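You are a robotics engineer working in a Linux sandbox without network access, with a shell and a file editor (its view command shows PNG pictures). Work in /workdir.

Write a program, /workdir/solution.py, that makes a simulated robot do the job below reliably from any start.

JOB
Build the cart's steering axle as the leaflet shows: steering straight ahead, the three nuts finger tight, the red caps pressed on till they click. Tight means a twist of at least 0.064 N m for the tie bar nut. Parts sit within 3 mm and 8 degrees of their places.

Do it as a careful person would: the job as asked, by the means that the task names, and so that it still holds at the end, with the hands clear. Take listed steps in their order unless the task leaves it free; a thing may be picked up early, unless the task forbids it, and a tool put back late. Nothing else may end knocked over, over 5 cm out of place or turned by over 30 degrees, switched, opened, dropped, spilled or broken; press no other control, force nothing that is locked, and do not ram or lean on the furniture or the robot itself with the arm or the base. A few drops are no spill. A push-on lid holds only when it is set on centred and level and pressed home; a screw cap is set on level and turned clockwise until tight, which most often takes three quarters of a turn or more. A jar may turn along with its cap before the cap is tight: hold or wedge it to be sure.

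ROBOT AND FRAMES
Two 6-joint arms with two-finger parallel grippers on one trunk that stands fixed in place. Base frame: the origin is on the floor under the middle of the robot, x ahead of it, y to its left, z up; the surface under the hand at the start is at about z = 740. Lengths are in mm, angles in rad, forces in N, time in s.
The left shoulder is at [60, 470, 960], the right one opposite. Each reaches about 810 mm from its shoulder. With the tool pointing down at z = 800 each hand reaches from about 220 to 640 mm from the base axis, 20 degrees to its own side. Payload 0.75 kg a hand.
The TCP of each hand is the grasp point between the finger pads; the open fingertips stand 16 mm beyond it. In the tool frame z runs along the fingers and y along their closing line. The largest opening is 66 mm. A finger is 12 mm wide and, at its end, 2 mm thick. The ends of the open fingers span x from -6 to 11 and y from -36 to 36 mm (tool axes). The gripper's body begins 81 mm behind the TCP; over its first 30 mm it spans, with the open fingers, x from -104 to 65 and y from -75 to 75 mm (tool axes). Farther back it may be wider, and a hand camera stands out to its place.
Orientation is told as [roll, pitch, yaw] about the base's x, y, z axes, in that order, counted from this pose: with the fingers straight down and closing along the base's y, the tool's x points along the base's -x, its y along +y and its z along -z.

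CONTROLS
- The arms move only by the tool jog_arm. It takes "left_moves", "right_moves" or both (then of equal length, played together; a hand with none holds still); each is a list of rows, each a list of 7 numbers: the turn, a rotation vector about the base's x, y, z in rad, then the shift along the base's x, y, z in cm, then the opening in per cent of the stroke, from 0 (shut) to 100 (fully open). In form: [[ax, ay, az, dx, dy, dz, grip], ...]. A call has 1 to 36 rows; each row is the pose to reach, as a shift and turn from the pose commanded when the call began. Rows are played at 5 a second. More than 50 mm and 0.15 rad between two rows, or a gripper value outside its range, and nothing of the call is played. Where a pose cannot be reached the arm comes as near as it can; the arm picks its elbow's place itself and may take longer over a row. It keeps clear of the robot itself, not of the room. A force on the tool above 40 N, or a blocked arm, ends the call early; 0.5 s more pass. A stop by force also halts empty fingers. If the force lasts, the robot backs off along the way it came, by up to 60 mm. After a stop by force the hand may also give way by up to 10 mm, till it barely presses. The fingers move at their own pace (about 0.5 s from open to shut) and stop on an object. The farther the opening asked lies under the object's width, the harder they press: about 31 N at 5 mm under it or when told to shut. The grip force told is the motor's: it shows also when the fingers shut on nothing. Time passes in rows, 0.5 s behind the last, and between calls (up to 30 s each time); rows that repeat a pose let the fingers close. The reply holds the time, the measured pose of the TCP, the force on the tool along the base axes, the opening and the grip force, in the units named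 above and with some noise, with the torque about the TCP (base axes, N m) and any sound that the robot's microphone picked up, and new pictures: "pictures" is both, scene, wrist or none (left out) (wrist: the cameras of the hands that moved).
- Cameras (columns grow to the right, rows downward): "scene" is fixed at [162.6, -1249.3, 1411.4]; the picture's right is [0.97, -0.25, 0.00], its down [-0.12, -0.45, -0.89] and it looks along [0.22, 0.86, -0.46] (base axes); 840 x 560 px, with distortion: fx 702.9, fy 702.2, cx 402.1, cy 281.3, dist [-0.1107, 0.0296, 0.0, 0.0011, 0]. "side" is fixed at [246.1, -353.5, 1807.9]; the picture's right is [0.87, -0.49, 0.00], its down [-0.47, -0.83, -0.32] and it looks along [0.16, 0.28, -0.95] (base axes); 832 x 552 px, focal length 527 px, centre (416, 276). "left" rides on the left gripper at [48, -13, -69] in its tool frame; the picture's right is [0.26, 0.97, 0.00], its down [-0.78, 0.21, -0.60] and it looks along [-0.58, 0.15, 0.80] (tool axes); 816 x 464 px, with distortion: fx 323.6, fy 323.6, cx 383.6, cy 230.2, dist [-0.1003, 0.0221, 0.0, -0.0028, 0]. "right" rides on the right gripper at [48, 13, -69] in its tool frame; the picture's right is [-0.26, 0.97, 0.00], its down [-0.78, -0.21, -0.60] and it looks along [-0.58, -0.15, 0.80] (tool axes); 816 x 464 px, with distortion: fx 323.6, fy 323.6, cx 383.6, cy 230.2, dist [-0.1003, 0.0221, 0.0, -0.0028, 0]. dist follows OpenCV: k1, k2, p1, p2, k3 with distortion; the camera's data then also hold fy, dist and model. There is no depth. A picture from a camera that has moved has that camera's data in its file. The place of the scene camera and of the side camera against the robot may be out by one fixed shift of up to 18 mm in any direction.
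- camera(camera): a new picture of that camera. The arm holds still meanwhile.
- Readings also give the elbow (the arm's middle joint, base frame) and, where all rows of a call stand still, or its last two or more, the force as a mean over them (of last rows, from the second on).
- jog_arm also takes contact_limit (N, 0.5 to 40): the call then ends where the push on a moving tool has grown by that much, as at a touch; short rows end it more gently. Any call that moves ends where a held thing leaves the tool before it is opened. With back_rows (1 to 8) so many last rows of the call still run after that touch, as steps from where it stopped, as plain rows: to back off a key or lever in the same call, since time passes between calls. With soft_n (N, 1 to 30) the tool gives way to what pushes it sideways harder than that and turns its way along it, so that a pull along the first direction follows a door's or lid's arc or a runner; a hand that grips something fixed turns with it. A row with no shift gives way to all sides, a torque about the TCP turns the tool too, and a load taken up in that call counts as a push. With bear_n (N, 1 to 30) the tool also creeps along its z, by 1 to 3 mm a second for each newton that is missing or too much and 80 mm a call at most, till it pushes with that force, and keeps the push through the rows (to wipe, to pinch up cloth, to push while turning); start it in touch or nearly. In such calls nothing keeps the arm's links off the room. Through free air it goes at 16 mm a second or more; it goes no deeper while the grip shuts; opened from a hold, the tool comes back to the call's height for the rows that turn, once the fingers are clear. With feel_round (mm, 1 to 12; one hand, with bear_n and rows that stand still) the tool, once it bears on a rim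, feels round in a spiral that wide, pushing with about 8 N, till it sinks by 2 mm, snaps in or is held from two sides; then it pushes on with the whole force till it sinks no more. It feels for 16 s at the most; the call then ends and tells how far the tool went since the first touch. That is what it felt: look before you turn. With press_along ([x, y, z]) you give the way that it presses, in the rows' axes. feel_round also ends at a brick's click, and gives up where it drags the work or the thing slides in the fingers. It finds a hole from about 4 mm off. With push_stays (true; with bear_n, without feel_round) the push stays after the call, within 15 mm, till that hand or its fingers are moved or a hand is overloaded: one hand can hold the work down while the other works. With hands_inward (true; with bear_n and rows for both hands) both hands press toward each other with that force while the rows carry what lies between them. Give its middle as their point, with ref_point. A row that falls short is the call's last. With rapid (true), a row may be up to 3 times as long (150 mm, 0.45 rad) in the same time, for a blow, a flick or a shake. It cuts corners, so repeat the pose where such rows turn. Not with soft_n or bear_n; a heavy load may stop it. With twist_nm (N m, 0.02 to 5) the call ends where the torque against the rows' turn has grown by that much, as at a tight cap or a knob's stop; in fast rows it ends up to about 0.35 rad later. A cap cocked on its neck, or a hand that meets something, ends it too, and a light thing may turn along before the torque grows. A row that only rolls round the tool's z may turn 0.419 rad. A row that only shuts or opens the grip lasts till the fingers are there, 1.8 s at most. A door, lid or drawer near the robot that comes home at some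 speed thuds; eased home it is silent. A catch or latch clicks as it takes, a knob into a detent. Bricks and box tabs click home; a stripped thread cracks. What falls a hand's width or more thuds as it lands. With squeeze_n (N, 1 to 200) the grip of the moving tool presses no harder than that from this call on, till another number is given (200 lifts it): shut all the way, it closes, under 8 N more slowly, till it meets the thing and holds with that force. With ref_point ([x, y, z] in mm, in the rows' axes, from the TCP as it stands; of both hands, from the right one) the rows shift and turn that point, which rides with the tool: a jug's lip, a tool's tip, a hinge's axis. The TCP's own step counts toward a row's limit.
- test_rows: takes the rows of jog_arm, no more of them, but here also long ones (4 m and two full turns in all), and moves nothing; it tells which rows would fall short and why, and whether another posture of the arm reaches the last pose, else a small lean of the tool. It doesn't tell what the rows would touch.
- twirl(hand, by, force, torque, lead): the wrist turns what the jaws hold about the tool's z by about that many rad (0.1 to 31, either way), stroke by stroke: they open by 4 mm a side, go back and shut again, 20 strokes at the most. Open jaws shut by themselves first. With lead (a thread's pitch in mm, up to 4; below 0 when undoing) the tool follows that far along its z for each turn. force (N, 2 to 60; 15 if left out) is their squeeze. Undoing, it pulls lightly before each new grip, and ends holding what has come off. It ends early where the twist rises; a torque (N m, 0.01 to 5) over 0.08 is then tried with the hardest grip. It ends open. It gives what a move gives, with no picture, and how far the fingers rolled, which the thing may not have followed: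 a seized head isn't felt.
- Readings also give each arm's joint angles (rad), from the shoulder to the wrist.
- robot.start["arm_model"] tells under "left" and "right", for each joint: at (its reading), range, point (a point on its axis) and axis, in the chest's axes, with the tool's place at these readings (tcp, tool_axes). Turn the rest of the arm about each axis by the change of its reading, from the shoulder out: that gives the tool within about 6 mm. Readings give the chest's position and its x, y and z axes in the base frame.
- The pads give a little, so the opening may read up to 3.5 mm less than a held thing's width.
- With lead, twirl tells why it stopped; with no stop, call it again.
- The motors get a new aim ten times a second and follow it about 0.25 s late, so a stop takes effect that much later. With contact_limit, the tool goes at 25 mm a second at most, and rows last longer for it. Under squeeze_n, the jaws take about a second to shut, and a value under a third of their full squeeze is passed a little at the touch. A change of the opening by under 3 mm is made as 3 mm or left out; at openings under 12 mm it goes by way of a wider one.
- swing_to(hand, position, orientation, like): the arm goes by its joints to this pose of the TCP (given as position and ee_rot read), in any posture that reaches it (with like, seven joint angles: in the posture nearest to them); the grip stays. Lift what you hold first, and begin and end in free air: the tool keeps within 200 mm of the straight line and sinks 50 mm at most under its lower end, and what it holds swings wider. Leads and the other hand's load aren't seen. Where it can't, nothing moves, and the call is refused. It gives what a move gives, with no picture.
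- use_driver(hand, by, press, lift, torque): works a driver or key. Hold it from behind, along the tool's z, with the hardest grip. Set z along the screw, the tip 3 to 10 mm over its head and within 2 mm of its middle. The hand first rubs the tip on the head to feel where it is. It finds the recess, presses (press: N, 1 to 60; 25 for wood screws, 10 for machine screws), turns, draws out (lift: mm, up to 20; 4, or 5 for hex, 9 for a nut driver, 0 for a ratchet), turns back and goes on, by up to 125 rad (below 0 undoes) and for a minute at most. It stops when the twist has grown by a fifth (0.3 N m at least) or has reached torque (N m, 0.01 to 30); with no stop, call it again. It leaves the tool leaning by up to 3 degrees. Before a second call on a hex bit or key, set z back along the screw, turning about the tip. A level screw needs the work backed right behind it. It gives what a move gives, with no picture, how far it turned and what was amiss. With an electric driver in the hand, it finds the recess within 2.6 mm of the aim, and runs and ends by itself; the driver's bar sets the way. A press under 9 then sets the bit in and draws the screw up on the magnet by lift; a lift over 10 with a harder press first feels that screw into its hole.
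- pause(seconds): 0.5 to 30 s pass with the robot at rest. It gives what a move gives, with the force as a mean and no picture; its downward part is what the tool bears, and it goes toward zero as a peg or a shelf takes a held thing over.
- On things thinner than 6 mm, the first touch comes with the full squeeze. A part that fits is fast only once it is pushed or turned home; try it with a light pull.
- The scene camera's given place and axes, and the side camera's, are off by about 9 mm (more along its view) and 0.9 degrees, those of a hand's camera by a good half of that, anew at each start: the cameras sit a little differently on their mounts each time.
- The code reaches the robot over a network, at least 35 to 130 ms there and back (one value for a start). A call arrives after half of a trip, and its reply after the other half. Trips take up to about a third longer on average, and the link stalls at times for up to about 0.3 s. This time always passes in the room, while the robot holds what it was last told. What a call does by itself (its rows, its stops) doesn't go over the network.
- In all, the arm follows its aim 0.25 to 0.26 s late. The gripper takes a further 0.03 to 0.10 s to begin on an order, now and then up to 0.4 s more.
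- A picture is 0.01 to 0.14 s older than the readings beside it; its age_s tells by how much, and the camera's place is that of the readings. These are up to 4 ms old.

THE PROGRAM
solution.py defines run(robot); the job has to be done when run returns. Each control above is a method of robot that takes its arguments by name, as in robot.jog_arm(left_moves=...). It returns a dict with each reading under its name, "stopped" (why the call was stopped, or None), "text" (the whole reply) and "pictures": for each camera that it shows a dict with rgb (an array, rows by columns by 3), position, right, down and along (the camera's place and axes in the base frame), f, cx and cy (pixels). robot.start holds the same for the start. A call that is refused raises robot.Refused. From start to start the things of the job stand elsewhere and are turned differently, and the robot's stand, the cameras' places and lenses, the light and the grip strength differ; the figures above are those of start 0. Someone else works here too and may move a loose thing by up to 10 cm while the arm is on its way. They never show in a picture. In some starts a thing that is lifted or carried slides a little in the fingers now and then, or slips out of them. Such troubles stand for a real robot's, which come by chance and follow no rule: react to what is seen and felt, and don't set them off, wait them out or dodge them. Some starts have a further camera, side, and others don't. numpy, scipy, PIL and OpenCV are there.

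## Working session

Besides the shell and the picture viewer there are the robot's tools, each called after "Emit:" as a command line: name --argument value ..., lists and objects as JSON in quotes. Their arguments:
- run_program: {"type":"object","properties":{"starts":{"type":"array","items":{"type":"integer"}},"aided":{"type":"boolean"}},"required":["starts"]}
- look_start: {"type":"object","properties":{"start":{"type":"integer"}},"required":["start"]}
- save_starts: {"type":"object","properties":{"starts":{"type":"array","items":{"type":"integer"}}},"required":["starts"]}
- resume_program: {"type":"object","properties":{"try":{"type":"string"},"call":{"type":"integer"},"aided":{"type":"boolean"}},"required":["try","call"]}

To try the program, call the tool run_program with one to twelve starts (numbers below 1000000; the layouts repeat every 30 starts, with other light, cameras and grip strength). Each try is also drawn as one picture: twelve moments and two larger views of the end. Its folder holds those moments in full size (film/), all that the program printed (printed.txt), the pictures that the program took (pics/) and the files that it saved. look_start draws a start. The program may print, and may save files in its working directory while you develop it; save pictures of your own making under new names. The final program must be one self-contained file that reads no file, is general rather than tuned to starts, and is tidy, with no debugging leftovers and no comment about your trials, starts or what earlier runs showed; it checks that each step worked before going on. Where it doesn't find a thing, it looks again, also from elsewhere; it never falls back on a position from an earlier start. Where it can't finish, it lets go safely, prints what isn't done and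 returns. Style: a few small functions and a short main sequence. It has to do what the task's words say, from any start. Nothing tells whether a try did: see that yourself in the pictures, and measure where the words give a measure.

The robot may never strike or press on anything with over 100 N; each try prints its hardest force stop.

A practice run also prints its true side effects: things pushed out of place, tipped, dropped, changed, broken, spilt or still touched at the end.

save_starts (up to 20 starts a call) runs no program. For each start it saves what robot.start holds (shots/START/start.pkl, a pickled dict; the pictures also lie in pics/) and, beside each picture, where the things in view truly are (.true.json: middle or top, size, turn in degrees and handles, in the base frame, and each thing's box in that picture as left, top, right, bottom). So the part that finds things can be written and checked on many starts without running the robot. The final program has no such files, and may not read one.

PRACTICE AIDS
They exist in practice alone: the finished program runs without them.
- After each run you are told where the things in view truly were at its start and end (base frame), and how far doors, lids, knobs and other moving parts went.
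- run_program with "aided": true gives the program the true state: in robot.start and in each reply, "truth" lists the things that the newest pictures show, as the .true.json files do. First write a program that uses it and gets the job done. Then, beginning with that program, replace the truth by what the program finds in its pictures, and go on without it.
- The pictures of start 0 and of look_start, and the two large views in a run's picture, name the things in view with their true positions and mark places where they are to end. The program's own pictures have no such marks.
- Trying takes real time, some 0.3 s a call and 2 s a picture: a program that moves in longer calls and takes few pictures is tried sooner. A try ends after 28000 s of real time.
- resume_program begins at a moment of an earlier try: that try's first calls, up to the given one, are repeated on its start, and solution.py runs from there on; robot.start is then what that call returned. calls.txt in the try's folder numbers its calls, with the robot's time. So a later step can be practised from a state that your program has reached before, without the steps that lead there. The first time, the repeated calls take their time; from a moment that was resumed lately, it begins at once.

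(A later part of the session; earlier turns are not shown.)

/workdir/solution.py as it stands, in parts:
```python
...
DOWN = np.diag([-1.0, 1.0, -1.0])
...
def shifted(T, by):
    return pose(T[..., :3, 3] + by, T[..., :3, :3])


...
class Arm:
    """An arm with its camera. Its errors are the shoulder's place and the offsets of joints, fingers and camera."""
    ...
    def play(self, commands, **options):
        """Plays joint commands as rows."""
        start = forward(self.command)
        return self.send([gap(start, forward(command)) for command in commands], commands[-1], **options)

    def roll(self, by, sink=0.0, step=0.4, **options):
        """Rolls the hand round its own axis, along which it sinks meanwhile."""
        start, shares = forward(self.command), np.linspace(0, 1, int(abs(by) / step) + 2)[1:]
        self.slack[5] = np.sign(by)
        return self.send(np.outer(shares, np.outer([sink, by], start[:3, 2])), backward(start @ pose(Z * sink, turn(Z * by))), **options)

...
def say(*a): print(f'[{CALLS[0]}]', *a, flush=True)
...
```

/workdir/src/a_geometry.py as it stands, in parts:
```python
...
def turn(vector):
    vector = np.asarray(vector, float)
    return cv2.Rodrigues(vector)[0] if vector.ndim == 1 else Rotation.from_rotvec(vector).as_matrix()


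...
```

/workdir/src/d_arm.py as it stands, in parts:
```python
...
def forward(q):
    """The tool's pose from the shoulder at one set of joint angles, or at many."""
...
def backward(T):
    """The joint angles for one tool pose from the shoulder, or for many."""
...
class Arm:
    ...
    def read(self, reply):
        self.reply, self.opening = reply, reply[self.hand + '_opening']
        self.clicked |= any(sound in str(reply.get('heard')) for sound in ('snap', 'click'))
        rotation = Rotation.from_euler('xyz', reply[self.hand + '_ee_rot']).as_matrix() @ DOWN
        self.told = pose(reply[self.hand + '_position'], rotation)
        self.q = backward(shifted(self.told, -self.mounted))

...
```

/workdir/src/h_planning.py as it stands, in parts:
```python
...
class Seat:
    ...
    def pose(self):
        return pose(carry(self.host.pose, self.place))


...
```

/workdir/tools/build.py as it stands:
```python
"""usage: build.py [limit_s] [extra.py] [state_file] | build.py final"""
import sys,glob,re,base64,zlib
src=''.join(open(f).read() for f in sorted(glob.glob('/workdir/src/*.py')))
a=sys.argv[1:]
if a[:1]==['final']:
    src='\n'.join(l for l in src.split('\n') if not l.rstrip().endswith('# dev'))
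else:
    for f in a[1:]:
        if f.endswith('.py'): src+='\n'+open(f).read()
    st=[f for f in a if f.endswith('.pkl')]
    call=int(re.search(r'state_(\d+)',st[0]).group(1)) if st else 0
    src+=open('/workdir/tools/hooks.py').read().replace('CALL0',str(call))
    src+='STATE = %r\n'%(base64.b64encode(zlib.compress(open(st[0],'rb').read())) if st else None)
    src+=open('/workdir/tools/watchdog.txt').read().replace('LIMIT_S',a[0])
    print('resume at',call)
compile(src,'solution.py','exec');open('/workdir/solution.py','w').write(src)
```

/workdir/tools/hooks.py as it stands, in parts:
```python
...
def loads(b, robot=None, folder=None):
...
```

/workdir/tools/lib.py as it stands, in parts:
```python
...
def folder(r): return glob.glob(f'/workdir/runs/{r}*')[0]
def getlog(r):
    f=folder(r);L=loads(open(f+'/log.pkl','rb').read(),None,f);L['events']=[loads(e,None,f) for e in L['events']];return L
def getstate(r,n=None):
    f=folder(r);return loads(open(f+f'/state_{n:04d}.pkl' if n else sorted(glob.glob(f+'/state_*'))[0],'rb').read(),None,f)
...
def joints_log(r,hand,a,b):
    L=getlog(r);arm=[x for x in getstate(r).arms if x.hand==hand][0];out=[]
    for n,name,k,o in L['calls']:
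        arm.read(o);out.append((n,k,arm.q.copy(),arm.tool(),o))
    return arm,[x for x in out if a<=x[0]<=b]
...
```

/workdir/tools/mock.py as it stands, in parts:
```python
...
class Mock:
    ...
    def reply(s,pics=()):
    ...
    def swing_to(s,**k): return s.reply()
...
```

```bash
cd /workdir; grep -v 'KEY truth' runs/019_start0/printed.txt | sed "s/('washer'[^)]*),\? \?//g" | cut -c1-220 | head -150
```

```text
[497] MARK nut
[500] examine nut 0.8 [ -17.48 -492.47   -8.26] moved [ 0.2  -0.28 -0.02] tilt 0
[500] plan right 0.3 True [  79.96 -137.33   52.7 ] tilt 0
[503] at grasp [ 0.3  -0.9   0.59  0.07  0.07  0.07]
[504] gripped [ 0.42 -0.96  0.3  -0.03 -0.06  0.08] 12.2 of 13.0
[505] in hand 0.43 12.2 [0.52 0.1  0.44] [-0.02 -0.1  -0.08]
[507] in hand 0.59 12.2 [-0.43 -0.15 -0.18] [-0.   -0.2   0.03]
[507] track right knuckle 0.55 [-0.31  0.4  -0.29] 0.8
[511] lined up [0. 0.] [ 0.14  0.54 12.32  0.08 -0.15 -0.05]
[511] held [ 1.14 -0.04 17.85] [('ar nut', [508.0, -187.0, 821.0], 120.0, 0)]
[512] set [1.27 1.21 9.25] q5 -0.41 [-5.2, -2.5, 5.9] tz 0.02 12.2 30.9 t 943.8
[513] first [1.61 3.36 6.29] q5 2.57 [-1.8, -1.2, 10.9] tz 0.02 12.3 31.1 t 946.0
[514] pulled [-0.54  4.01 10.17] q5 2.5 [5.3, 3.7, -6.2] tz 0.04 12.2 31.0 t 947.0
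[515] back [-0.14  4.23  8.88] q5 2.49 [-5.5, -3.5, 1.1] tz 0.05 12.2 31.1 t 948.0
[517] track right knuckle 0.26 [-1.04 -0.12 -0.06] 4.4
[517] open h=7.0 total=3.0 [('ar nut', [508.0, -183.0, 816.0], -54.0, 1)] [4.51 3.11 1.31] q5 -1.59 [3.6, 3.3, 1.9] tz 0.0 22.1 0.0 t 952.5
[520] moved [0.   0.83 9.74] q5 -1.57 [-0.3, -0.4, -0.6] tz 0.05 22.2 0.1 t 956.0
[521] shut [ 0.27  0.64 10.41] q5 -1.58 [0.2, -0.4, 0.0] tz 0.0 12.7 31.0 t 957.6
[522] CALL jog_arm None ['right hand out of reach, approached as far as the arm can']
[522] KEY right hand out of reach, approached as far as the arm can row 13 (row 13: joint 6 at its end (1 is at the shoulder); short by 2.0 mm and 0.14 rad)
[522] rolled 4.63 [0.   2.57 9.89] q5 3.05 [-0.1, 1.0, 2.3] tz 0.04 12.1 31.7 t 960.8
[524] track right knuckle 0.39 [-1.81  0.14 -0.72] 6.8
[524] open h=6.1 total=7.6 [('ar nut', [508.0, -180.0, 815.0], 37.0, 1)] [-1.63 -1.64  6.82] q5 0.82 [1.7, 0.4, -1.3] tz 0.04 22.1 0.0 t 964.0
[527] moved [-0.61 -1.42  7.94] q5 0.74 [-2.1, -0.9, 1.3] tz 0.0 22.1 0.1 t 967.3
[528] shut [-0.27 -1.04  7.86] q5 0.74 [-1.9, -1.3, 2.0] tz 0.03 13.7 30.6 t 968.9
[529] rolled 1.64 [ 3.72 -3.71  8.24] q5 2.38 [-1.3, -1.8, 0.2] tz -0.04 12.3 31.1 t 973.9
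[531] track right knuckle 0.32 [-1.35 -0.11 -0.42] 3.8
[531] open h=5.8 total=9.2 [('ar nut', [508.0, -184.0, 815.0], -49.0, 1)] [-5.42  5.04  4.32] q5 0.14 [-7.1, -2.7, 1.8] tz -0.04 22.4 0.0 t 977.3
[534] moved [ 0.91 -1.69  5.23] q5 0.13 [2.2, 0.1, -1.8] tz 0.05 22.4 0.0 t 980.6
[535] shut [ 0.79 -0.73  6.43] q5 0.12 [0.9, 1.0, 0.8] tz 0.01 13.7 30.9 t 982.3
[536] rolled 1.60 [ 2.05 -2.64  6.67] q5 1.72 [1.5, 0.2, -0.3] tz 0.0 13.3 31.0 t 987.7
[538] track right knuckle 0.53 [-0.4  -0.   -0.54] 4.1
[538] open h=5.4 total=10.8 [('ar nut', [508.0, -184.0, 814.0], -122.0, 1)] [ 1.89 -0.35 20.5 ] q5 -0.45 [-3.5, -0.9, 0.0] tz -0.02 22.2 0.0 t 991.1
[541] moved [0.46 0.6  7.07] q5 -0.46 [1.9, 0.9, 0.2] tz 0.03 22.2 0.0 t 994.8
[542] shut [1.04 0.62 7.3 ] q5 -0.46 [2.9, 0.8, 0.7] tz 0.0 12.9 31.1 t 996.4
[543] rolled 1.51 [1.01 2.75 5.88] q5 1.05 [2.2, 2.5, -0.3] tz 0.01 13.7 30.6 t 1003.1
[545] track right knuckle 0.44 [-0.7   0.42 -0.87] 5.9
[545] open h=5.1 total=12.3 [('ar nut', [508.0, -181.0, 814.0], 136.0, 1)] [ 3.27 -2.05 19.84] q5 -1.0 [-3.2, -2.8, 0.3] tz -0.07 21.7 0.0 t 1006.3
[548] moved [ 1.04 -1.74  7.33] q5 -0.98 [-1.1, 0.4, 1.2] tz 0.05 21.7 0.1 t 1009.9
[549] shut [ 0.91 -1.2   7.32] q5 -0.98 [-0.2, -0.4, 2.2] tz 0.08 12.0 30.8 t 1011.5
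[550] rolled 1.43 [-0.09  4.2   4.82] q5 0.45 [-0.3, 0.7, 5.0] tz 0.08 13.7 31.3 t 1019.0
[552] track right knuckle 0.51 [-0.09 -0.73 -0.  ] 8.3
[552] open h=4.9 total=13.8 [('ar nut', [508.0, -179.0, 814.0], 52.0, 1)] [ 0.14 -4.1   6.32] q5 -1.53 [-3.4, -2.0, 0.3] tz -0.08 21.7 0.0 t 1022.5
[555] moved [-0.26 -1.72  5.64] q5 -1.49 [-1.3, -0.9, 0.6] tz 0.01 21.7 0.1 t 1026.1
[556] shut [ 0.41 -3.5   5.82] q5 -1.49 [-0.8, -0.5, 1.9] tz -0.05 12.7 31.2 t 1027.7
[557] rolled 1.40 [-0.22 -0.2   3.18] q5 -0.09 [2.1, 1.0, 6.0] tz 0.06 13.1 30.9 t 1035.1
[559] track right knuckle 0.54 [-0.73  0.57  0.06] 6.3
[559] open h=4.6 total=15.2 [('ar nut', [507.0, -180.0, 814.0], -33.0, 1)] [ 4.01 -8.35  1.13] q5 -2.04 [2.6, -0.3, 0.5] tz -0.08 22.6 1.8 t 1038.7
[562] moved [1.01 0.69 7.54] q5 -2.01 [6.8, 0.9, -2.4] tz -0.04 22.4 0.6 t 1042.4
[563] shut [-0.35  3.17  9.95] q5 -2.01 [3.0, 0.9, -1.1] tz -0.01 0.0 21.8 t 1044.0
[564] rolled 1.40 [-5.5   4.5   5.96] q5 -0.61 [3.9, 1.8, -1.5] tz 0.04 0.0 21.7 t 1049.0
[566] track right knuckle 0.27 [-0.81 -0.82 -0.57] 11.3
[566] open h=4.3 total=16.6 [('ar nut', [504.0, -165.0, 813.0], -45.0, 1)] [-0.45 -0.64 10.41] q5 -2.56 [3.7, 1.6, -0.5] tz -0.02 22.1 0.1 t 1052.4
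[569] moved [0.42 2.28 8.47] q5 -2.54 [-0.8, -1.0, 9.6] tz -0.01 22.0 0.4 t 1056.1
[570] shut [-0.31  5.41 12.15] q5 -2.55 [-0.6, 0.5, 12.5] tz 0.04 0.0 23.8 t 1057.7
[571] rolled 1.40 [-6.74  0.54  0.1 ] q5 -1.15 [1.5, 1.0, 0.5] tz 0.04 0.0 24.4 t 1062.7
[573] CALL jog_arm None ['right hand out of reach, approached as far as the arm can']
[573] KEY right hand out of reach, approached as far as the arm can row 6 (row 6: joint 6 at its end (1 is at the shoulder); short by 1.0 mm and 0.052 rad)
[573] track right knuckle 0.19 [-0.34  0.04 -0.39] 13.7
[573] open h=4.0 total=18.0 [('ar nut', [501.0, -157.0, 813.0], -100.0, 1)] [  0.07 -10.95  -3.75] q5 -3.04 [3.4, -0.7, 3.8] tz -0.04 21.8 0.2 t 1066.1
[576] moved [ 0.78 -1.15  7.54] q5 -3.02 [-2.5, -0.1, 1.1] tz -0.02 22.0 0.0 t 1069.8
[577] shut [ 0.88 -1.37  7.33] q5 -3.01 [-1.7, 0.0, 1.2] tz -0.02 0.0 24.6 t 1071.3
[578] rolled 1.44 [-2.13 -1.51  3.84] q5 -1.57 [-1.4, -1.4, 0.6] tz -0.01 0.0 23.5 t 1076.4
[580] CALL jog_arm None ['right hand out of reach, approached as far as the arm can']
[580] KEY right hand out of reach, approached as far as the arm can row 5 (row 5: joint 6 at its end (1 is at the shoulder); short by 1.0 mm and 0.175 rad)
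[580] track right knuckle 0.2 [-0.5   0.38 -0.16] 14.3
[580] open h=3.7 total=19.4 [('ar nut', [494.0, -144.0, 813.0], -89.0, 1)] [-1.14 -2.77 -5.54] q5 -3.04 [3.6, 2.0, -1.4] tz -0.01 22.0 0.1 t 1079.6
[583] moved [-0.18  0.2   6.95] q5 -3.03 [-0.2, -0.6, 0.7] tz -0.01 22.0 0.0 t 1083.2
[584] shut [ 0.08 -0.86  6.48] q5 -3.03 [-1.3, -0.7, 0.7] tz 0.01 0.0 23.9 t 1084.8
[585] rolled 1.47 [-4.15 -2.15  3.11] q5 -1.56 [-3.4, -2.3, 0.8] tz 0.05 0.0 24.2 t 1089.9
[587] CALL jog_arm None ['right hand out of reach, approached as far as the arm can']
[587] KEY right hand out of reach, approached as far as the arm can row 5 (row 5: joint 6 at its end (1 is at the shoulder); short by 1.0 mm and 0.209 rad)
[587] track right knuckle 0.16 [-0.59  0.05  0.17] 15.2
[587] open h=3.4 total=20.9 [('ar nut', [494.0, -144.0, 813.0], -89.0, 1)] [-4.08 -3.54 -9.86] q5 -3.04 [4.2, 3.0, -2.7] tz -0.04 22.0 0.1 t 1093.1
[590] moved [-0.21 -0.79  7.28] q5 -3.04 [-2.1, -0.9, 0.9] tz -0.01 22.0 0.2 t 1096.7
[591] shut [-0.41 -0.99  6.88] q5 -3.04 [0.4, 0.8, 0.6] tz 0.01 0.0 25.0 t 1098.3
[592] rolled 1.50 [-3.07 -4.55  4.6 ] q5 -1.54 [-3.5, -2.0, 0.6] tz 0.03 0.0 23.8 t 1103.3
[594] CALL jog_arm None ['right hand out of reach, approached as far as the arm can']
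[594] KEY right hand out of reach, approached as far as the arm can row 5 (row 5: joint 6 at its end (1 is at the shoulder); short by 1.0 mm and 0.209 rad)
[594] track right knuckle 0.16 [-0.44  0.09 -0.21] 19.0
[594] open h=3.1 total=22.4 [('ar nut', [494.0, -144.0, 813.0], -89.0, 1)] [-1.54 -9.07 -6.41] q5 -3.04 [3.9, 2.6, -1.8] tz -0.02 22.0 0.1 t 1106.5
[597] moved [-0.95  1.05  9.96] q5 -3.03 [-0.4, 0.5, -1.2] tz -0.01 22.0 0.1 t 1110.1
[598] shut [-1.04  0.84  9.87] q5 -3.03 [2.9, 2.8, -0.1] tz -0.01 0.0 24.3 t 1111.7
[599] rolled 1.54 [-2.57 -1.16 14.41] q5 -1.49 [-4.0, -3.2, 0.8] tz 0.0 0.0 23.9 t 1116.7
[601] CALL jog_arm None ['right hand out of reach, approached as far as the arm can']
[601] KEY right hand out of reach, approached as far as the arm can row 5 (row 5: joint 6 at its end (1 is at the shoulder); short by 1.0 mm and 0.209 rad)
[601] track right knuckle 0.28 [-0.27  0.21 -0.01] 20.9
[601] open h=2.8 total=23.9 [('ar nut', [493.0, -143.0, 813.0], -93.0, 1)] [-1.07 -3.55  2.47] q5 -3.04 [5.7, 2.5, -1.5] tz -0.08 21.8 0.0 t 1120.0
[604] moved [-0.01  0.08  7.97] q5 -3.04 [0.8, 0.7, -1.1] tz 0.01 22.0 0.1 t 1123.4
[605] shut [-2.41 -0.46  7.63] q5 -3.04 [-1.4, -0.6, -0.1] tz -0.02 0.0 24.4 t 1125.0
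[606] rolled 1.54 [-3.21 -1.81  9.81] q5 -1.5 [-4.2, -1.7, 0.0] tz 0.01 0.0 24.1 t 1130.0
[607] [('ar nut', [493.0, -143.0, 813.0], -93.0, 1)]
[607] MARK nut
[610] examine nut 0.78 [  16.89 -505.26   -8.04] moved [-0.76 -1.4   0.21] tilt 0
[610] plan right 2.7 False [-72.  40.  -0.] tilt 0
[614] at grasp [ 1.52 -0.26  0.4  -0.03 -0.5   0.32]
[615] gripped [ 1.11 -0.14 -0.09 -0.02 -0.61  0.33] 12.2 of 13.0
[616] in hand 0.39 12.2 [0.99 0.15 0.42] [-0.01 -0.03 -0.08]
[617] CALL jog_arm stopped in row 19 (right hand): the arm was blocked (hand on something outside); the commanded pose is now the measured one []
Trying again: the right arm was stopped on its way.
[621] set down [ 0.86 -1.37  1.24 -0.28 -0.03  1.4 ]
[624] examine nut 0.86 [-69.63 -79.25   3.97] moved [ 1.81  2.13 -1.77] tilt 0
[626] examine nut 0.81 [-69.67 -79.53   3.89] moved [-0.03 -0.28 -0.08] tilt 0
[626] plan right 2.7 False [-72.  40.  -0.] tilt 0
[629] at grasp [-1.89  0.15 -0.04 -0.05  0.05  0.33]
[632] gripped [-3.4   0.85 -0.64 -0.09  0.09  0.56] 12.0 of 13.0
[633] in hand 0.43 12.0 [ 0.15 -0.    0.22] [ 0.    0.07 -0.05]
[636] set down [ 0.1  -2.04 -0.85 -0.26  0.21 -0.15]
[639] examine nut 0.87 [-71.18  39.03   3.99] moved [ 0.46  0.49 -0.06] tilt 0
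[642] examine nut 0.81 [-70.76  39.1    3.77] moved [ 0.42  0.07 -0.22] tilt 0
[642] plan left 0.3 True [ 74.76 168.47  52.7 ] tilt 0
[645] at grasp [-1.44 -0.31 -0.76  0.03  0.08 -0.39]
[646] gripped [-1.54 -0.51 -0.76  0.02  0.07 -0.28] 12.0 of 13.0
[647] in hand 0.63 12.0 [-0.4  -0.17  0.48] [-0.02  0.15  0.13]
[649] in hand 0.62 12.0 [-0.02 -0.1   0.13] [-0.   -0.01  0.07]
[649] track left knuckle 0.4 [-1.03 -2.17 -0.07] 29.1
[653] lined up [0. 0.] [-1.05  0.52 12.59  0.12  0.14 -0.02]
[653] held [ 0.01 -0.28 17.16] [('ar nut', [493.0, -147.0, 813.0], -95.0, 1)]
[654] set [ 0.73 -1.46  9.84] q5 0.39 [-4.0, 2.4, 6.5] tz -0.02 12.0 30.5 t 1224.4
[655] first [-2.51 -4.94  9.88] q5 2.61 [-4.4, 3.0, 6.9] tz -0.03 12.0 30.7 t 1226.3
[656] pulled [-0.77 -6.84 26.56] q5 2.61 [-3.1, 2.5, -0.4] tz 0.02 12.0 31.6 t 1227.3
[657] back [ 0.87 -8.06 25.64] q5 2.61 [1.4, -0.2, 2.4] tz -0.03 12.0 30.5 t 1228.5
[659] track left knuckle 0.6 [-1.04 -2.19 -0.07] 27.1
[659] open h=7.2 total=2.2 [('ar nut', [498.0, -154.0, 813.0], -100.0, 1)] [-3.32 -4.57 19.66] q5 -2.63 [-3.8, 3.1, 0.3] tz 0.02 22.0 0.0 t 1233.6
[662] moved [-0.5  -0.81  8.28] q5 -2.62 [1.2, -0.7, 0.4] tz -0.01 22.0 0.0 t 1237.2
[663] shut [0.67 0.67 7.95] q5 -2.62 [1.3, -1.0, 2.5] tz 0.03 6.6 31.1 t 1238.8
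[664] CALL jog_arm stopped in row 12 (left hand): the held thing left the tool; the commanded pose is now the measured one []
[664] rolled 4.43 [3.91 7.6  4.26] q5 1.81 [4.6, -2.3, -0.3] tz -0.03 0.0 24.5 t 1243.8
[666] track left knuckle 0.52 [-0.33 -1.57  0.54] 28.2
[666] open h=6.3 total=6.6 [('ar nut', [498.0, -155.0, 813.0], -101.0, 1)] [2.84 4.82 7.75] q5 -0.28 [-5.4, 4.6, 0.3] tz 0.0 22.0 0.2 t 1247.3
[669] moved [-0.28  1.06  5.7 ] q5 -0.29 [-3.9, 3.1, 0.0] tz 0.02 22.0 0.1 t 1250.6
[670] shut [-1.38  0.19  4.92] q5 -0.29 [-1.2, 1.5, 1.1] tz 0.0 6.8 30.9 t 1252.2
[671] CALL jog_arm stopped in row 22 (left hand): the held thing left the tool; the commanded pose is now the measured one []
[671] rolled 1.46 [0.99 3.15 2.22] q5 1.17 [2.5, -2.0, 0.2] tz -0.02 0.0 24.4 t 1259.2
[673] track left knuckle 0.62 [ 0.14 -1.56 -0.29] 23.3
[673] open h=6.0 total=8.1 [('ar nut', [500.0, -160.0, 813.0], -105.0, 1)] [-5.44  5.79  0.74] q5 -0.92 [-1.0, 0.4, 1.6] tz -0.01 22.0 0.2 t 1262.6
[676] moved [-0.59 -0.61  7.64] q5 -0.92 [0.1, -0.2, 1.0] tz -0.01 22.0 0.1 t 1266.0
[677] shut [-0.81 -0.71  7.03] q5 -0.92 [-4.9, 3.9, 2.2] tz -0.05 6.6 30.7 t 1267.7
[678] rolled 1.49 [-0.36 -1.7   6.61] q5 0.57 [-3.8, 2.8, 2.2] tz 0.04 6.8 31.0 t 1275.1
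[680] track left knuckle 0.4 [-0.8  -2.37 -0.04] 21.0
[680] open h=5.7 total=9.6 [('ar nut', [501.0, -162.0, 813.0], -107.0, 1)] [-1.57  2.52  0.63] q5 -1.52 [4.8, -1.9, 4.7] tz -0.02 21.6 0.1 t 1278.7
[683] moved [-0.44 -0.45  8.45] q5 -1.52 [-4.1, 3.3, -1.1] tz 0.01 21.7 0.1 t 1281.9
[684] shut [ 0.38 -0.91 11.04] q5 -1.52 [-0.5, 1.4, 0.3] tz -0.04 0.0 23.7 t 1283.5
[685] rolled 1.50 [ 1.79 -0.99  9.81] q5 -0.02 [2.2, -0.9, 1.1] tz -0.01 0.0 24.1 t 1288.5
[687] track left knuckle 0.32 [-0.76 -1.26  0.34] 21.1
[687] open h=5.4 total=11.1 [('ar nut', [501.0, -162.0, 813.0], -106.0, 1)] [ 1.83 -0.31 12.23] q5 -2.11 [-5.8, 4.3, -0.5] tz -0.01 22.0 0.0 t 1292.0
[690] moved [-0.29 -0.62  4.26] q5 -2.11 [-0.7, 0.9, -2.0] tz 0.0 22.0 0.1 t 1295.3
[691] shut [-0.29 -0.96  5.25] q5 -2.11 [0.0, 0.8, 0.2] tz 0.01 6.8 30.7 t 1296.9
[692] rolled 1.49 [ 0.27 -3.46  6.84] q5 -0.62 [-0.8, 0.5, -3.1] tz 0.15 6.6 30.7 t 1303.5
[694] track left knuckle 0.41 [-0.29 -3.    0.83] 19.7
```

```bash
cd /workdir && cat > /tmp/j1.py <<'E'
exec(open('/workdir/tools/lib.py').read())
r,hand,a,b=sys.argv[1],sys.argv[2],int(sys.argv[3]),int(sys.argv[4])
arm,J=joints_log(r,hand,0,1e9)
cmd=forward([x for x in getstate(r).arms if x.hand==hand][0].command);q0=None;t0=0
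for n,k,q,T,o in J:
    if hand+'_moves' in k:
        r_=k[hand+'_moves'][-1];new=pose(cmd[:3,3]+np.array(r_[3:6])*10,turn(r_[:3])@cmd[:3,:3]);dc=backward(new)-backward(cmd);cmd=new
        if o['stopped']: cmd=forward(q)
        if a<=n<=b: print(n,len(k[hand+'_moves']),f"{o['time_s']-t0:.1f}s",'g',round(r_[6]),'dcmd',(dc*1e3).round(),'dq',((q-q0)*1e3).round(),'q-cmd',((q-backward(cmd))*1e3).round(),'dp',T[:3,3]-T0[:3,3],[x for x in k if 'moves' not in x])
    q0,T0,t0=q,T,o['time_s']
E
python3 /tmp/j1.py 019_start0 right 505 566 | cut -c1-230
```

```text
505 5 1.6s g 0 dcmd [   0. -131.  -18.    1.  119.    0.] dq [   6. -119.    5.   -3.  100.    7.] q-cmd [ -6. 121.  10. -19. -52.   5.] dp [-0.14  1.72 41.99] ['pictures']
506 11 2.9s g 0 dcmd [ 761.  421. -940.    4.  558. -133.] dq [ 775.  357. -905.    3.  578. -129.] q-cmd [  8.  57.  45. -21. -32.   9.] dp [ 84.81 356.8   65.05] []
507 4 1.4s g 0 dcmd [-17.  55. -20.  -3. -54.  -1.] dq [-18.  55. -26.  -2. -41.  -1.] q-cmd [  8.  57.  40. -20. -19.   9.] dp [ 13.5   -2.96 -21.82] ['pictures']
508 2 1.4s g 0 dcmd [  5.   4.  26.  -2. -19.  -1.] dq [  4.   2.  14.  -4. -25.   4.] q-cmd [  7.  55.  28. -22. -25.  15.] dp [-0.45  1.57 -5.25] []
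509 2 1.0s g 0 dcmd [-3.  2.  1.  4.  9. -3.] dq [-0.  3.  5.  1.  2. -0.] q-cmd [  9.  56.  32. -25. -32.  17.] dp [-2.09 -1.05 -3.12] []
510 2 1.1s g 0 dcmd [ -3. -20.  -5.   1.  -1.  -3.] dq [-2.  2. -3.  4.  8. -4.] q-cmd [ 10.  77.  35. -22. -23.  16.] dp [-0.69 -0.85 -0.14] []
511 2 1.0s g 0 dcmd [-0. -7. -6. -3. -9. -1.] dq [  1.  -2.   1.  -2. -11.   1.] q-cmd [ 11.  83.  42. -21. -26.  18.] dp [1.67 1.16 0.53] []
512 2 1.2s g 0 dcmd [ -1.  36.  16.   1. -15.  -2.] dq [-0. 10. -1. -0. -4. -2.] q-cmd [ 11.  57.  26. -21. -14.  17.] dp [-0.12 -0.31 -5.11] []
513 8 2.2s g 0 dcmd [   0.    1.    1.    0.   -2. 3027.] dq [ -19.  -61.  130.   63. -162. 2973.] q-cmd [  -8.   -5.  154.   42. -174.  -37.] dp [ 1.1   0.75 -3.01] ['twist_nm']
514 2 1.0s g 0 dcmd [ -19. -101.  103.   61. -122.  -50.] dq [ -18.  -62.  114.   69. -129.  -68.] q-cmd [  -7.   34.  165.   50. -180.  -54.] dp [-2.85 -0.67  3.7 ] []
515 2 1.0s g 0 dcmd [  3.  37.   8.  -0. -21.  -1.] dq [ 0.  3. -0. -0. -4. -5.] q-cmd [ -10.   -1.  157.   50. -163.  -58.] dp [ 0.38  0.22 -1.29] []
516 4 1.6s g 33 dcmd [0. 0. 0. 0. 0. 0.] dq [ -3.   1.  -3.   2. -10.  -2.] q-cmd [ -13.    0.  154.   52. -173.  -60.] dp [3.45 0.07 0.92] []
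517 11 2.9s g 33 dcmd [   -0.     0.    -0.     0.     0. -4189.] dq [   40.    50.   -73.  -111.    70. -4081.] q-cmd [  27.   50.   81.  -59. -103.   48.] dp [-0.96  3.93 -8.27] ['pictures']
518 2 1.4s g 33 dcmd [ 18. -64.  78. -40. -71.  30.] dq [ 11. -54.  83. -41. -73.  32.] q-cmd [  20.   59.   86.  -60. -105.   51.] dp [-4.3  -3.87  6.51] []
519 2 1.1s g 33 dcmd [ -5.  -1.  -7.  19.   6. -12.] dq [ -1.  -5.   3.  15.  -4. -11.] q-cmd [  23.   56.   97.  -64. -115.   52.] dp [-0.76  1.54  1.61] []
520 2 1.0s g 33 dcmd [-4.  9. -2.  9.  4. -9.] dq [-2.  0. -1.  5.  3. -5.] q-cmd [  26.   47.   97.  -68. -116.   56.] dp [-0.2  -0.14  0.16] []
521 4 1.6s g 0 dcmd [0. 0. 0. 0. 0. 0.] dq [-2. -1. -1.  5.  2. -7.] q-cmd [  24.   46.   96.  -63. -113.   49.] dp [ 0.3  -0.23  0.67] []
522 14 3.2s g 0 dcmd [    0.     2.     0.     0.    -2. -1047.] dq [ -25.  -23.   53.   95.  -75. 4626.] q-cmd [  -1.   22.  149.   31. -186. 5722.] dp [ 0.68  1.1  -0.53] ['twist_nm']
523 4 1.4s g 33 dcmd [0. 0. 0. 0. 0. 0.] dq [-2. -1.  5.  1. -9. 10.] q-cmd [  -4.   21.  154.   33. -195. 5733.] dp [ 0.86 -0.88 -0.49] []
524 6 1.8s g 33 dcmd [ -24.  -77.  168.  110. -223. 4092.] dq [  -37.   -19.    66.   156.   -70. -2233.] q-cmd [ -17.   79.   51.   79.  -42. -592.] dp [-4.28 -0.36 -3.45] ['pictures']
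525 2 1.3s g 33 dcmd [ -39.    3.   52.  180.  -68. -152.] dq [ -43.    0.   25.  182.  -36. -172.] q-cmd [ -22.   76.   25.   81.   -9. -612.] dp [4.53 0.63 0.63] []
526 2 1.0s g 33 dcmd [ 11. -28.  -1. -46.   9.  49.] dq [  8. -19.  17. -33. -12.  41.] q-cmd [ -24.   85.   42.   93.  -31. -620.] dp [-2.13 -1.39  3.94] []
527 2 1.0s g 33 dcmd [ 13.  27.   4. -49. -15.  36.] dq [ 14.   3.   1. -50.  -7.  42.] q-cmd [ -24.   61.   39.   93.  -22. -614.] dp [-1.62  0.04 -3.74] []
528 4 1.6s g 0 dcmd [0. 0. 0. 0. 0. 0.] dq [ 2.  1. -2. -6. -0.  6.] q-cmd [ -22.   62.   37.   86.  -22. -608.] dp [ 0.32  0.42 -0.07] []
529 22 5.0s g 0 dcmd [  31.   41. -103. -151.  137. 1639.] dq [  28.    1.  -18. -143.    1. 1643.] q-cmd [ -25.   23.  122.   94. -158. -604.] dp [ 4.3  -2.15  0.58] ['twist_nm']
530 4 1.6s g 33 dcmd [0. 0. 0. 0. 0. 0.] dq [ 3.  1. -1. -0.  4.  1.] q-cmd [ -22.   24.  121.   94. -154. -604.] dp [-1.39  1.07 -0.41] []
531 6 1.8s g 33 dcmd [  -53.   -31.    92.   229.  -108. -2308.] dq [  -33.    14.    -2.   161.    38. -2244.] q-cmd [  -3.   68.   28.   26.   -8. -540.] dp [-7.02  2.59 -3.44] ['pictures']
532 2 1.3s g 33 dcmd [-20.  10. -37.   5.  66.  -7.] dq [-27.  10. -37.  -1.  59. -22.] q-cmd [  -9.   68.   27.   20.  -15. -554.] dp [ 6.57 -9.05  4.09] []
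533 2 1.0s g 33 dcmd [ 10.   5.   5.  -2. -13.  18.] dq [11.  8. -3.  4. -0. 21.] q-cmd [  -9.   71.   19.   26.   -2. -552.] dp [-3.35  5.38 -3.42] []
534 2 1.0s g 33 dcmd [ -8. -27.  -5.   5.   1. -10.] dq [ -8.   0.  -0.  -0.  -7. -13.] q-cmd [  -8.   98.   24.   21.   -9. -554.] dp [ 3.49 -3.04  0.32] []
535 4 1.7s g 0 dcmd [0. 0. 0. 0. 0. 0.] dq [ 0. -2.  0.  5. -0. -9.] q-cmd [  -7.   96.   24.   26.  -10. -563.] dp [-0.13  0.89  1.17] []
536 22 5.4s g 0 dcmd [  48.    5.  -35. -190.   26. 1674.] dq [  29.  -27.   44.  -98.  -78. 1597.] q-cmd [ -26.   64.  103.  118. -114. -639.] dp [ 1.23 -1.2   0.45] ['twist_nm']
537 4 1.4s g 33 dcmd [0. 0. 0. 0. 0. 0.] dq [-0. -2. -2.  1.  0.  0.] q-cmd [ -26.   62.  101.  119. -113. -639.] dp [0.7  0.51 1.6 ] []
538 6 2.0s g 33 dcmd [  -63.    18.    -7.   222.    42. -2294.] dq [  -31.    19.   -79.    83.   136. -2165.] q-cmd [   5.   63.   29.  -20.  -19. -509.] dp [ 0.08  1.18 11.79] ['pictures']
539 3 1.6s g 33 dcmd [ 2. 28. -5. -0. 23.  7.] dq [-0. 26. -8. -3. 20.  8.] q-cmd [   3.   60.   27.  -23.  -23. -508.] dp [ -4.29  -1.68 -12.06] []
540 2 1.1s g 33 dcmd [  4.   2.   0.  -5. -17.  -4.] dq [ 2.  6. -2. -8. -4. -0.] q-cmd [   2.   65.   25.  -26.  -10. -505.] dp [ 0.31 -0.17 -3.05] []
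541 2 1.0s g 33 dcmd [ -2. -21.  -3.  16.  -8.  -7.] dq [ -1.  -0.  -2.  17. -14. -16.] q-cmd [   3.   86.   26.  -25.  -16. -514.] dp [2.87 2.88 1.74] []
542 4 1.6s g 0 dcmd [0. 0. 0. 0. 0. 0.] dq [ 1. -1.  1. -3. -5. -2.] q-cmd [   4.   84.   27.  -28.  -20. -516.] dp [0.5  0.03 0.23] []
543 22 6.7s g 0 dcmd [  47.  -33.   46. -151.  -92. 1635.] dq [  18.  -34.   77.   -8. -121. 1510.] q-cmd [ -25.   84.   58.  115.  -49. -642.] dp [-0.32  2.61 -1.31] ['twist_nm']
544 4 1.4s g 33 dcmd [0. 0. 0. 0. 0. 0.] dq [-0. -2. -0. -6. -1. 12.] q-cmd [ -26.   81.   58.  109.  -51. -629.] dp [ 0.94 -0.67  1.14] []
545 6 1.8s g 33 dcmd [  -50.    63.  -107.   136.   174. -2211.] dq [  -12.    23.  -102.   -18.   160. -2067.] q-cmd [  12.   41.   62.  -45.  -64. -485.] dp [ 1.09 -1.79 12.31] ['pictures']
546 3 1.6s g 33 dcmd [ 13.  17.   4. -24.  -7.  36.] dq [ 17.  24.  -9. -32.   1.  38.] q-cmd [  17.   49.   49.  -53.  -55. -483.] dp [ -3.71   3.12 -11.52] []
547 2 1.0s g 33 dcmd [-7.  2.  0.  5.  0. -9.] dq [ -8.   1.   1.   8.  -2. -15.] q-cmd [  16.   48.   51.  -49.  -58. -489.] dp [ 1.76 -2.41 -0.35] []
548 2 1.0s g 33 dcmd [ 2.  1.  1.  5.  3. -2.] dq [ 0.  1. -1. -2.  1.  3.] q-cmd [  14.   48.   49.  -56.  -60. -484.] dp [-0.09 -0.   -0.49] []
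549 4 1.6s g 0 dcmd [0. 0. 0. 0. 0. 0.] dq [-0.  0.  0.  4. -1. -7.] q-cmd [  14.   48.   49.  -52.  -61. -490.] dp [-0.12  0.49 -0.02] []
550 22 7.5s g 0 dcmd [  30.  -60.  112.  -56. -170. 1544.] dq [   3.  -27.   79.   60. -116. 1433.] q-cmd [ -12.   80.   16.   65.   -7. -601.] dp [-1.43  5.58 -2.5 ] ['twist_nm']
551 4 1.6s g 33 dcmd [0. 0. 0. 0. 0. 0.] dq [ 1. -1.  1. -7. -3. 20.] q-cmd [ -11.   79.   17.   58.  -10. -581.] dp [ 0.44 -0.46  0.05] []
552 6 1.9s g 33 dcmd [  -22.    85.  -170.    11.   239. -2094.] dq [    7.    32.   -94.   -96.   137. -1996.] q-cmd [  17.   26.   93.  -50. -113. -483.] dp [ 0.7  -5.73  2.39] ['pictures']
553 2 1.5s g 33 dcmd [ 19.   7. -32. -41.  19.  55.] dq [ 21.   6. -29. -41.  19.  49.] q-cmd [  19.   25.   96.  -50. -113. -488.] dp [0.89 6.43 3.92] []
554 2 1.1s g 33 dcmd [-7.  4. 13.  6.  5. -9.] dq [-3.  4. -2.  3.  7. -2.] q-cmd [  23.   25.   81.  -53. -111. -481.] dp [-0.59 -1.26 -1.54] []
555 2 1.0s g 33 dcmd [-3.  2.  1.  5.  2. -8.] dq [ -4.   4.   2.   2.   3. -10.] q-cmd [  22.   27.   82.  -56. -110. -484.] dp [-0.59 -2.35 -2.92] []
556 4 1.6s g 0 dcmd [0. 0. 0. 0. 0. 0.] dq [-5. -1.  2.  5.  0.  0.] q-cmd [  17.   26.   84.  -51. -110. -484.] dp [ 0.68 -1.82  0.17] []
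557 22 7.4s g 0 dcmd [   3.  -71.  145.   37. -192. 1457.] dq [ -15.  -21.   67.   91.  -89. 1398.] q-cmd [  -2.   75.    7.    3.   -8. -542.] dp [-1.21  3.21 -2.72] ['twist_nm']
558 4 1.6s g 33 dcmd [0. 0. 0. 0. 0. 0.] dq [-1.  0.  5.  1. -1. 13.] q-cmd [  -3.   76.   12.    4.   -9. -530.] dp [-1.3  -1.12 -1.8 ] []
559 6 2.0s g 33 dcmd [   14.    85.  -182.   -97.   231. -1999.] dq [   17.    27.   -73.  -134.    82. -1962.] q-cmd [   0.   18.  122.  -34. -157. -492.] dp [ 6.   -8.1   0.01] ['pictures']
560 3 1.6s g 33 dcmd [ 15. -28. -13. -38.   1.  62.] dq [ 20.  -3.  -5. -45.   1.  61.] q-cmd [   5.   42.  130.  -41. -157. -493.] dp [-1.03  3.28  1.92] []
561 2 1.0s g 33 dcmd [  4.  -3.  -2.  20.   8. -20.] dq [  5.  -7.   1.  12.   0. -17.] q-cmd [   6.   38.  133.  -50. -165. -490.] dp [-1.64  4.18  3.93] []
562 2 1.1s g 33 dcmd [-2.  8.  2.  9.  4. -6.] dq [ -2.   1.  -2.  18.   2. -14.] q-cmd [   6.   31.  129.  -41. -167. -498.] dp [-0.47  1.63  0.57] []
563 4 1.6s g 0 dcmd [0. 0. 0. 0. 0. 0.] dq [ 6. -3. -3. -4.  6.  5.] q-cmd [  13.   28.  126.  -45. -161. -492.] dp [-1.37  2.5   2.42] []
564 22 5.0s g 0 dcmd [ -23.  -60.  133.  106. -158. 1401.] dq [ -27.   -6.   39.  113.  -28. 1395.] q-cmd [   9.   82.   32.  -38.  -31. -498.] dp [-5.38  0.94 -4.12] ['twist_nm']
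565 4 1.6s g 33 dcmd [0. 0. 0. 0. 0. 0.] dq [-0. -1.  1.  1. -2. -1.] q-cmd [   8.   81.   34.  -36.  -32. -500.] dp [0.09 0.1  0.3 ] []
566 6 1.8s g 33 dcmd [   43.    57.  -136.  -168.   155. -1946.] dq [   41.    -1.   -27.  -143.    10. -1951.] q-cmd [   7.   23.  142.  -12. -178. -505.] dp [4.19 0.93 3.74] ['pictures']
```

```bash
cd /workdir && python3 - <<'E'
exec(open('tools/lib.py').read())
for r in ('008_start0','014_start0','015_start0','016_start0','017_start0'):
    for f in sorted(glob.glob(folder(r)+'/state_*')):
        b=loads(open(f,'rb').read(),None,folder(r))
        print(r,f[-8:-4],[(a.hand[0],(a.lead*1e3).round().tolist()) for a in b.arms])
    L=getlog(r)
    print('  events',[(c[0],c[1],[k for k in c[2] if k not in('pictures',)],str(c[3].get('stopped'))[:60],[k for k in c[3] if 'out of reach' in k]) for c in L['calls'] if c[3].get('stopped') or 'bear_n' in c[2] or any('out of reach' in k for k in c[3])])
E
grep -l swing_to runs/*/calls.txt
```

```text
008_start0 0034 [('r', [-0.0, -12.0, -5.0, -0.0, -5.0, -0.0]), ('l', [-0.0, -12.0, -5.0, -0.0, -5.0, -0.0])]
  events []
014_start0 0034 [('r', [-0.0, -12.0, -5.0, -0.0, -5.0, -0.0]), ('l', [-0.0, -12.0, -5.0, -0.0, -5.0, -0.0])]
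014_start0 0054 [('r', [-0.0, -12.0, -5.0, -0.0, -5.0, -0.0]), ('l', [2.0, -22.0, -11.0, -1.0, -1.0, 3.0])]
014_start0 0076 [('r', [-0.0, -12.0, -5.0, -0.0, -5.0, -0.0]), ('l', [0.0, -33.0, -2.0, -6.0, -7.0, 2.0])]
014_start0 0117 [('r', [1.0, -16.0, -15.0, 0.0, 2.0, 4.0]), ('l', [10.0, -12.0, -3.0, -4.0, -6.0, 14.0])]
014_start0 0143 [('r', [0.0, -23.0, -16.0, 2.0, 7.0, -4.0]), ('l', [10.0, -12.0, -3.0, -4.0, -6.0, 14.0])]
014_start0 0165 [('r', [1.0, -10.0, -13.0, -0.0, -2.0, 1.0]), ('l', [10.0, -12.0, -3.0, -4.0, -6.0, 14.0])]
014_start0 0189 [('r', [-7.0, 1.0, -6.0, 3.0, -4.0, -16.0]), ('l', [0.0, -22.0, -10.0, -2.0, -7.0, 1.0])]
014_start0 0214 [('r', [-7.0, 1.0, -6.0, 3.0, -4.0, -16.0]), ('l', [1.0, -12.0, -7.0, -5.0, 0.0, -0.0])]
014_start0 0241 [('r', [-7.0, 1.0, -6.0, 3.0, -4.0, -16.0]), ('l', [-1.0, -25.0, 0.0, -4.0, 2.0, 2.0])]
014_start0 0280 [('r', [-6.0, -48.0, -16.0, 3.0, 1.0, -5.0]), ('l', [13.0, 14.0, 10.0, -9.0, -15.0, 17.0])]
014_start0 0296 [('r', [-6.0, -49.0, -11.0, 14.0, -8.0, -19.0]), ('l', [13.0, 14.0, 10.0, -9.0, -15.0, 17.0])]
014_start0 0344 [('r', [-3.0, -44.0, -23.0, -2.0, 4.0, -2.0]), ('l', [17.0, 8.0, 6.0, -1.0, -8.0, 12.0])]
014_start0 0360 [('r', [6.0, -37.0, -40.0, 0.0, 26.0, 13.0]), ('l', [7.0, -16.0, 12.0, -29.0, -1.0, 34.0])]
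  events [(211, 'jog_arm', ['left_moves'], 'stopped in row 4 (left hand): the force on the tool passed i', []), (276, 'jog_arm', ['right_moves', 'bear_n'], 'None', []), (277, 'jog_arm', ['right_moves', 'bear_n'], 'None', [])]
015_start0 0366 [('r', [-5.0, -43.0, -54.0, 5.0, 27.0, -2.0]), ('l', [6.0, 2.0, 5.0, -5.0, -15.0, 5.0])]
015_start0 0385 [('r', [13.0, -55.0, -74.0, -53.0, 73.0, 34.0]), ('l', [6.0, 2.0, 5.0, -5.0, -15.0, 5.0])]
  events [(365, 'jog_arm', ['right_moves', 'bear_n', 'press_along'], 'None', []), (411, 'jog_arm', ['right_moves'], 'stopped in row 6 (right hand): the held thing left the tool;', []), (427, 'jog_arm', ['right_moves'], 'stopped in row 7 (right hand): the held thing left the tool;', [])]
016_start0 0385 [('r', [13.0, -55.0, -74.0, -53.0, 73.0, 34.0]), ('l', [6.0, 2.0, 5.0, -5.0, -15.0, 5.0])]
016_start0 0405 [('r', [-15.0, -61.0, -47.0, 11.0, 64.0, 26.0]), ('l', [6.0, 2.0, 5.0, -5.0, -15.0, 5.0])]
016_start0 0432 [('r', [4.0, -60.0, -66.0, -9.0, 38.0, 9.0]), ('l', [6.0, 2.0, 5.0, -5.0, -15.0, 5.0])]
016_start0 0450 [('r', [-0.0, -59.0, -55.0, -4.0, 18.0, 1.0]), ('l', [6.0, 2.0, 5.0, -5.0, -15.0, 5.0])]
  events [(534, 'jog_arm', ['right_moves'], 'None', ['right hand out of reach, approached as far as the arm can']), (535, 'jog_arm', ['right_moves'], 'None', ['right hand out of reach, approached as far as the arm can'])]
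017_start0 0385 [('r', [13.0, -55.0, -74.0, -53.0, 73.0, 34.0]), ('l', [6.0, 2.0, 5.0, -5.0, -15.0, 5.0])]
017_start0 0417 [('r', [10.0, 40.0, -272.0, -55.0, 229.0, 57.0]), ('l', [6.0, 2.0, 5.0, -5.0, -15.0, 5.0])]
017_start0 0434 [('r', [-3.0, -54.0, -81.0, 6.0, 44.0, 2.0]), ('l', [6.0, 2.0, 5.0, -5.0, -15.0, 5.0])]
017_start0 0465 [('r', [-14.0, 98.0, -364.0, 41.0, 283.0, -42.0]), ('l', [6.0, 2.0, 5.0, -5.0, -15.0, 5.0])]
017_start0 0497 [('r', [9.0, -64.0, -76.0, -8.0, 73.0, 14.0]), ('l', [1.0, -21.0, -3.0, -2.0, -0.0, 4.0])]
  events []
```

```bash
cd /workdir
cat > tools/x5.py <<'E'
def run(robot):
    arm = Arm(robot, 'right')
    def tell(t, q0=None):
        say(t, 'q-cmd', ((arm.q - arm.command) * 1e3).round(), 'dq', None if q0 is None else ((arm.q - q0) * 1e3).round(), 'pos', arm.told[:3, 3], 't', arm.reply['time_s'])
    def swing(command):
        T = shifted(forward(command), arm.mounted)
        arm.read(robot.swing_to(hand='right', position=T[:3, 3].tolist(), orientation=Rotation.from_matrix(T[:3, :3] @ DOWN).as_euler('xyz').tolist(), like=arm.reply['right_joint angles']))
        arm.command = command
    def rolls(*bys, **k):
        for by in bys:
            q0 = arm.q; arm.roll(by, **k); tell(f'roll {by}', q0)
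    for place, lean in (((508, -190, 900), 0), ((508, -50, 900), 0.15)):
        bearing = np.arctan2(place[1] + 470, place[0] - 60)
        goal = backward(shifted(pose(place, turn(Z * bearing) @ turn(-Y * lean) @ DOWN), -arm.mounted))
        q0 = arm.q; swing(goal); tell('swing', q0); print(arm.reply['text'])
        rolls(2.6, -5.2, 5.2, -5.2, 5.2, -5.2, 2.6)
        rolls(2.6, -5.2, 2.6, step=0.14)
        q0 = arm.q; arm.play([arm.command] * 4, bear_n=5, press_along=[0, 0, -1]); tell('bear', q0)
        q0 = arm.q; swing(goal); tell('swing', q0)
        q0 = arm.q; swing(goal); tell('swing again', q0)
        rolls(2.6, -5.2, 2.6)
        rolls(2.6, -5.2, 2.6, twist_nm=0.15)
E
python3 tools/build.py 600 tools/x5.py && python3 tools/mock.py solution.py | tail -3
```

```text
resume at 0
[9] roll 2.6 q-cmd [  344.  -416.   274.     8.   129. -5383.] dq [   -4.   -20.    29.     8.   -37. -3688.] pos [ 329.1 -126.5 1019.8] t 0.0
real s 0 cpu s 2
mock calls 9Traceback (most recent call last):
  File "/workdir/solution.py", line 1652, in run
    try: _inner_run(Counted(robot))
         ~~~~~~~~~~^^^^^^^^^^^^^^^^
  File "/workdir/solution.py", line 1570, in run
    rolls(2.6, -5.2, 2.6, step=0.14)
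    ~~~~~^^^^^^^^^^^^^^^^^^^^^^^^^^^
  File "/workdir/solution.py", line 1564, in rolls
    q0 = arm.q; arm.roll(by, **k); tell(f'roll {by}', q0)
                ~~~~~~~~^^^^^^^^^
  File "/workdir/solution.py", line 600, in roll
    return self.send(np.outer(shares, np.outer([sink, by], start[:3, 2])), backward(start @ pose(Z * sink, turn(Z * by))), **options)
           ~~~~~~~~~^^^^^^^^^^^^^^^^^^^^^^^^^^^^^^^^^^^^^^^^^^^^^^^^^^^^^^^^^^^^^^^^^^^^^^^^^^^^^^^^^^^^^^^^^^^^^^^^^^^^^^^^^^^^^^^^^
  File "/workdir/solution.py", line 605, in send
    self.read(self.robot.jog_arm(**{self.hand + '_moves': np.array(rows).tolist()}, **options))
              ~~~~~~~~~~~~~~~~~~^^^^^^^^^^^^^^^^^^^^^^^^^^^^^^^^^^^^^^^^^^^^^^^^^^^^^^^^^^^^^^
  File "/workdir/solution.py", line 1587, in g
    o = f(**k); CALLS[0] += 1
  File "/workdir/tools/mock.py", line 25, in jog_arm
    a=np.array([[0]*7]+rows,float);assert 1<=len(rows)<=36,len(rows)
                                          ^^^^^^^^^^^^^^^^
AssertionError: 38
```

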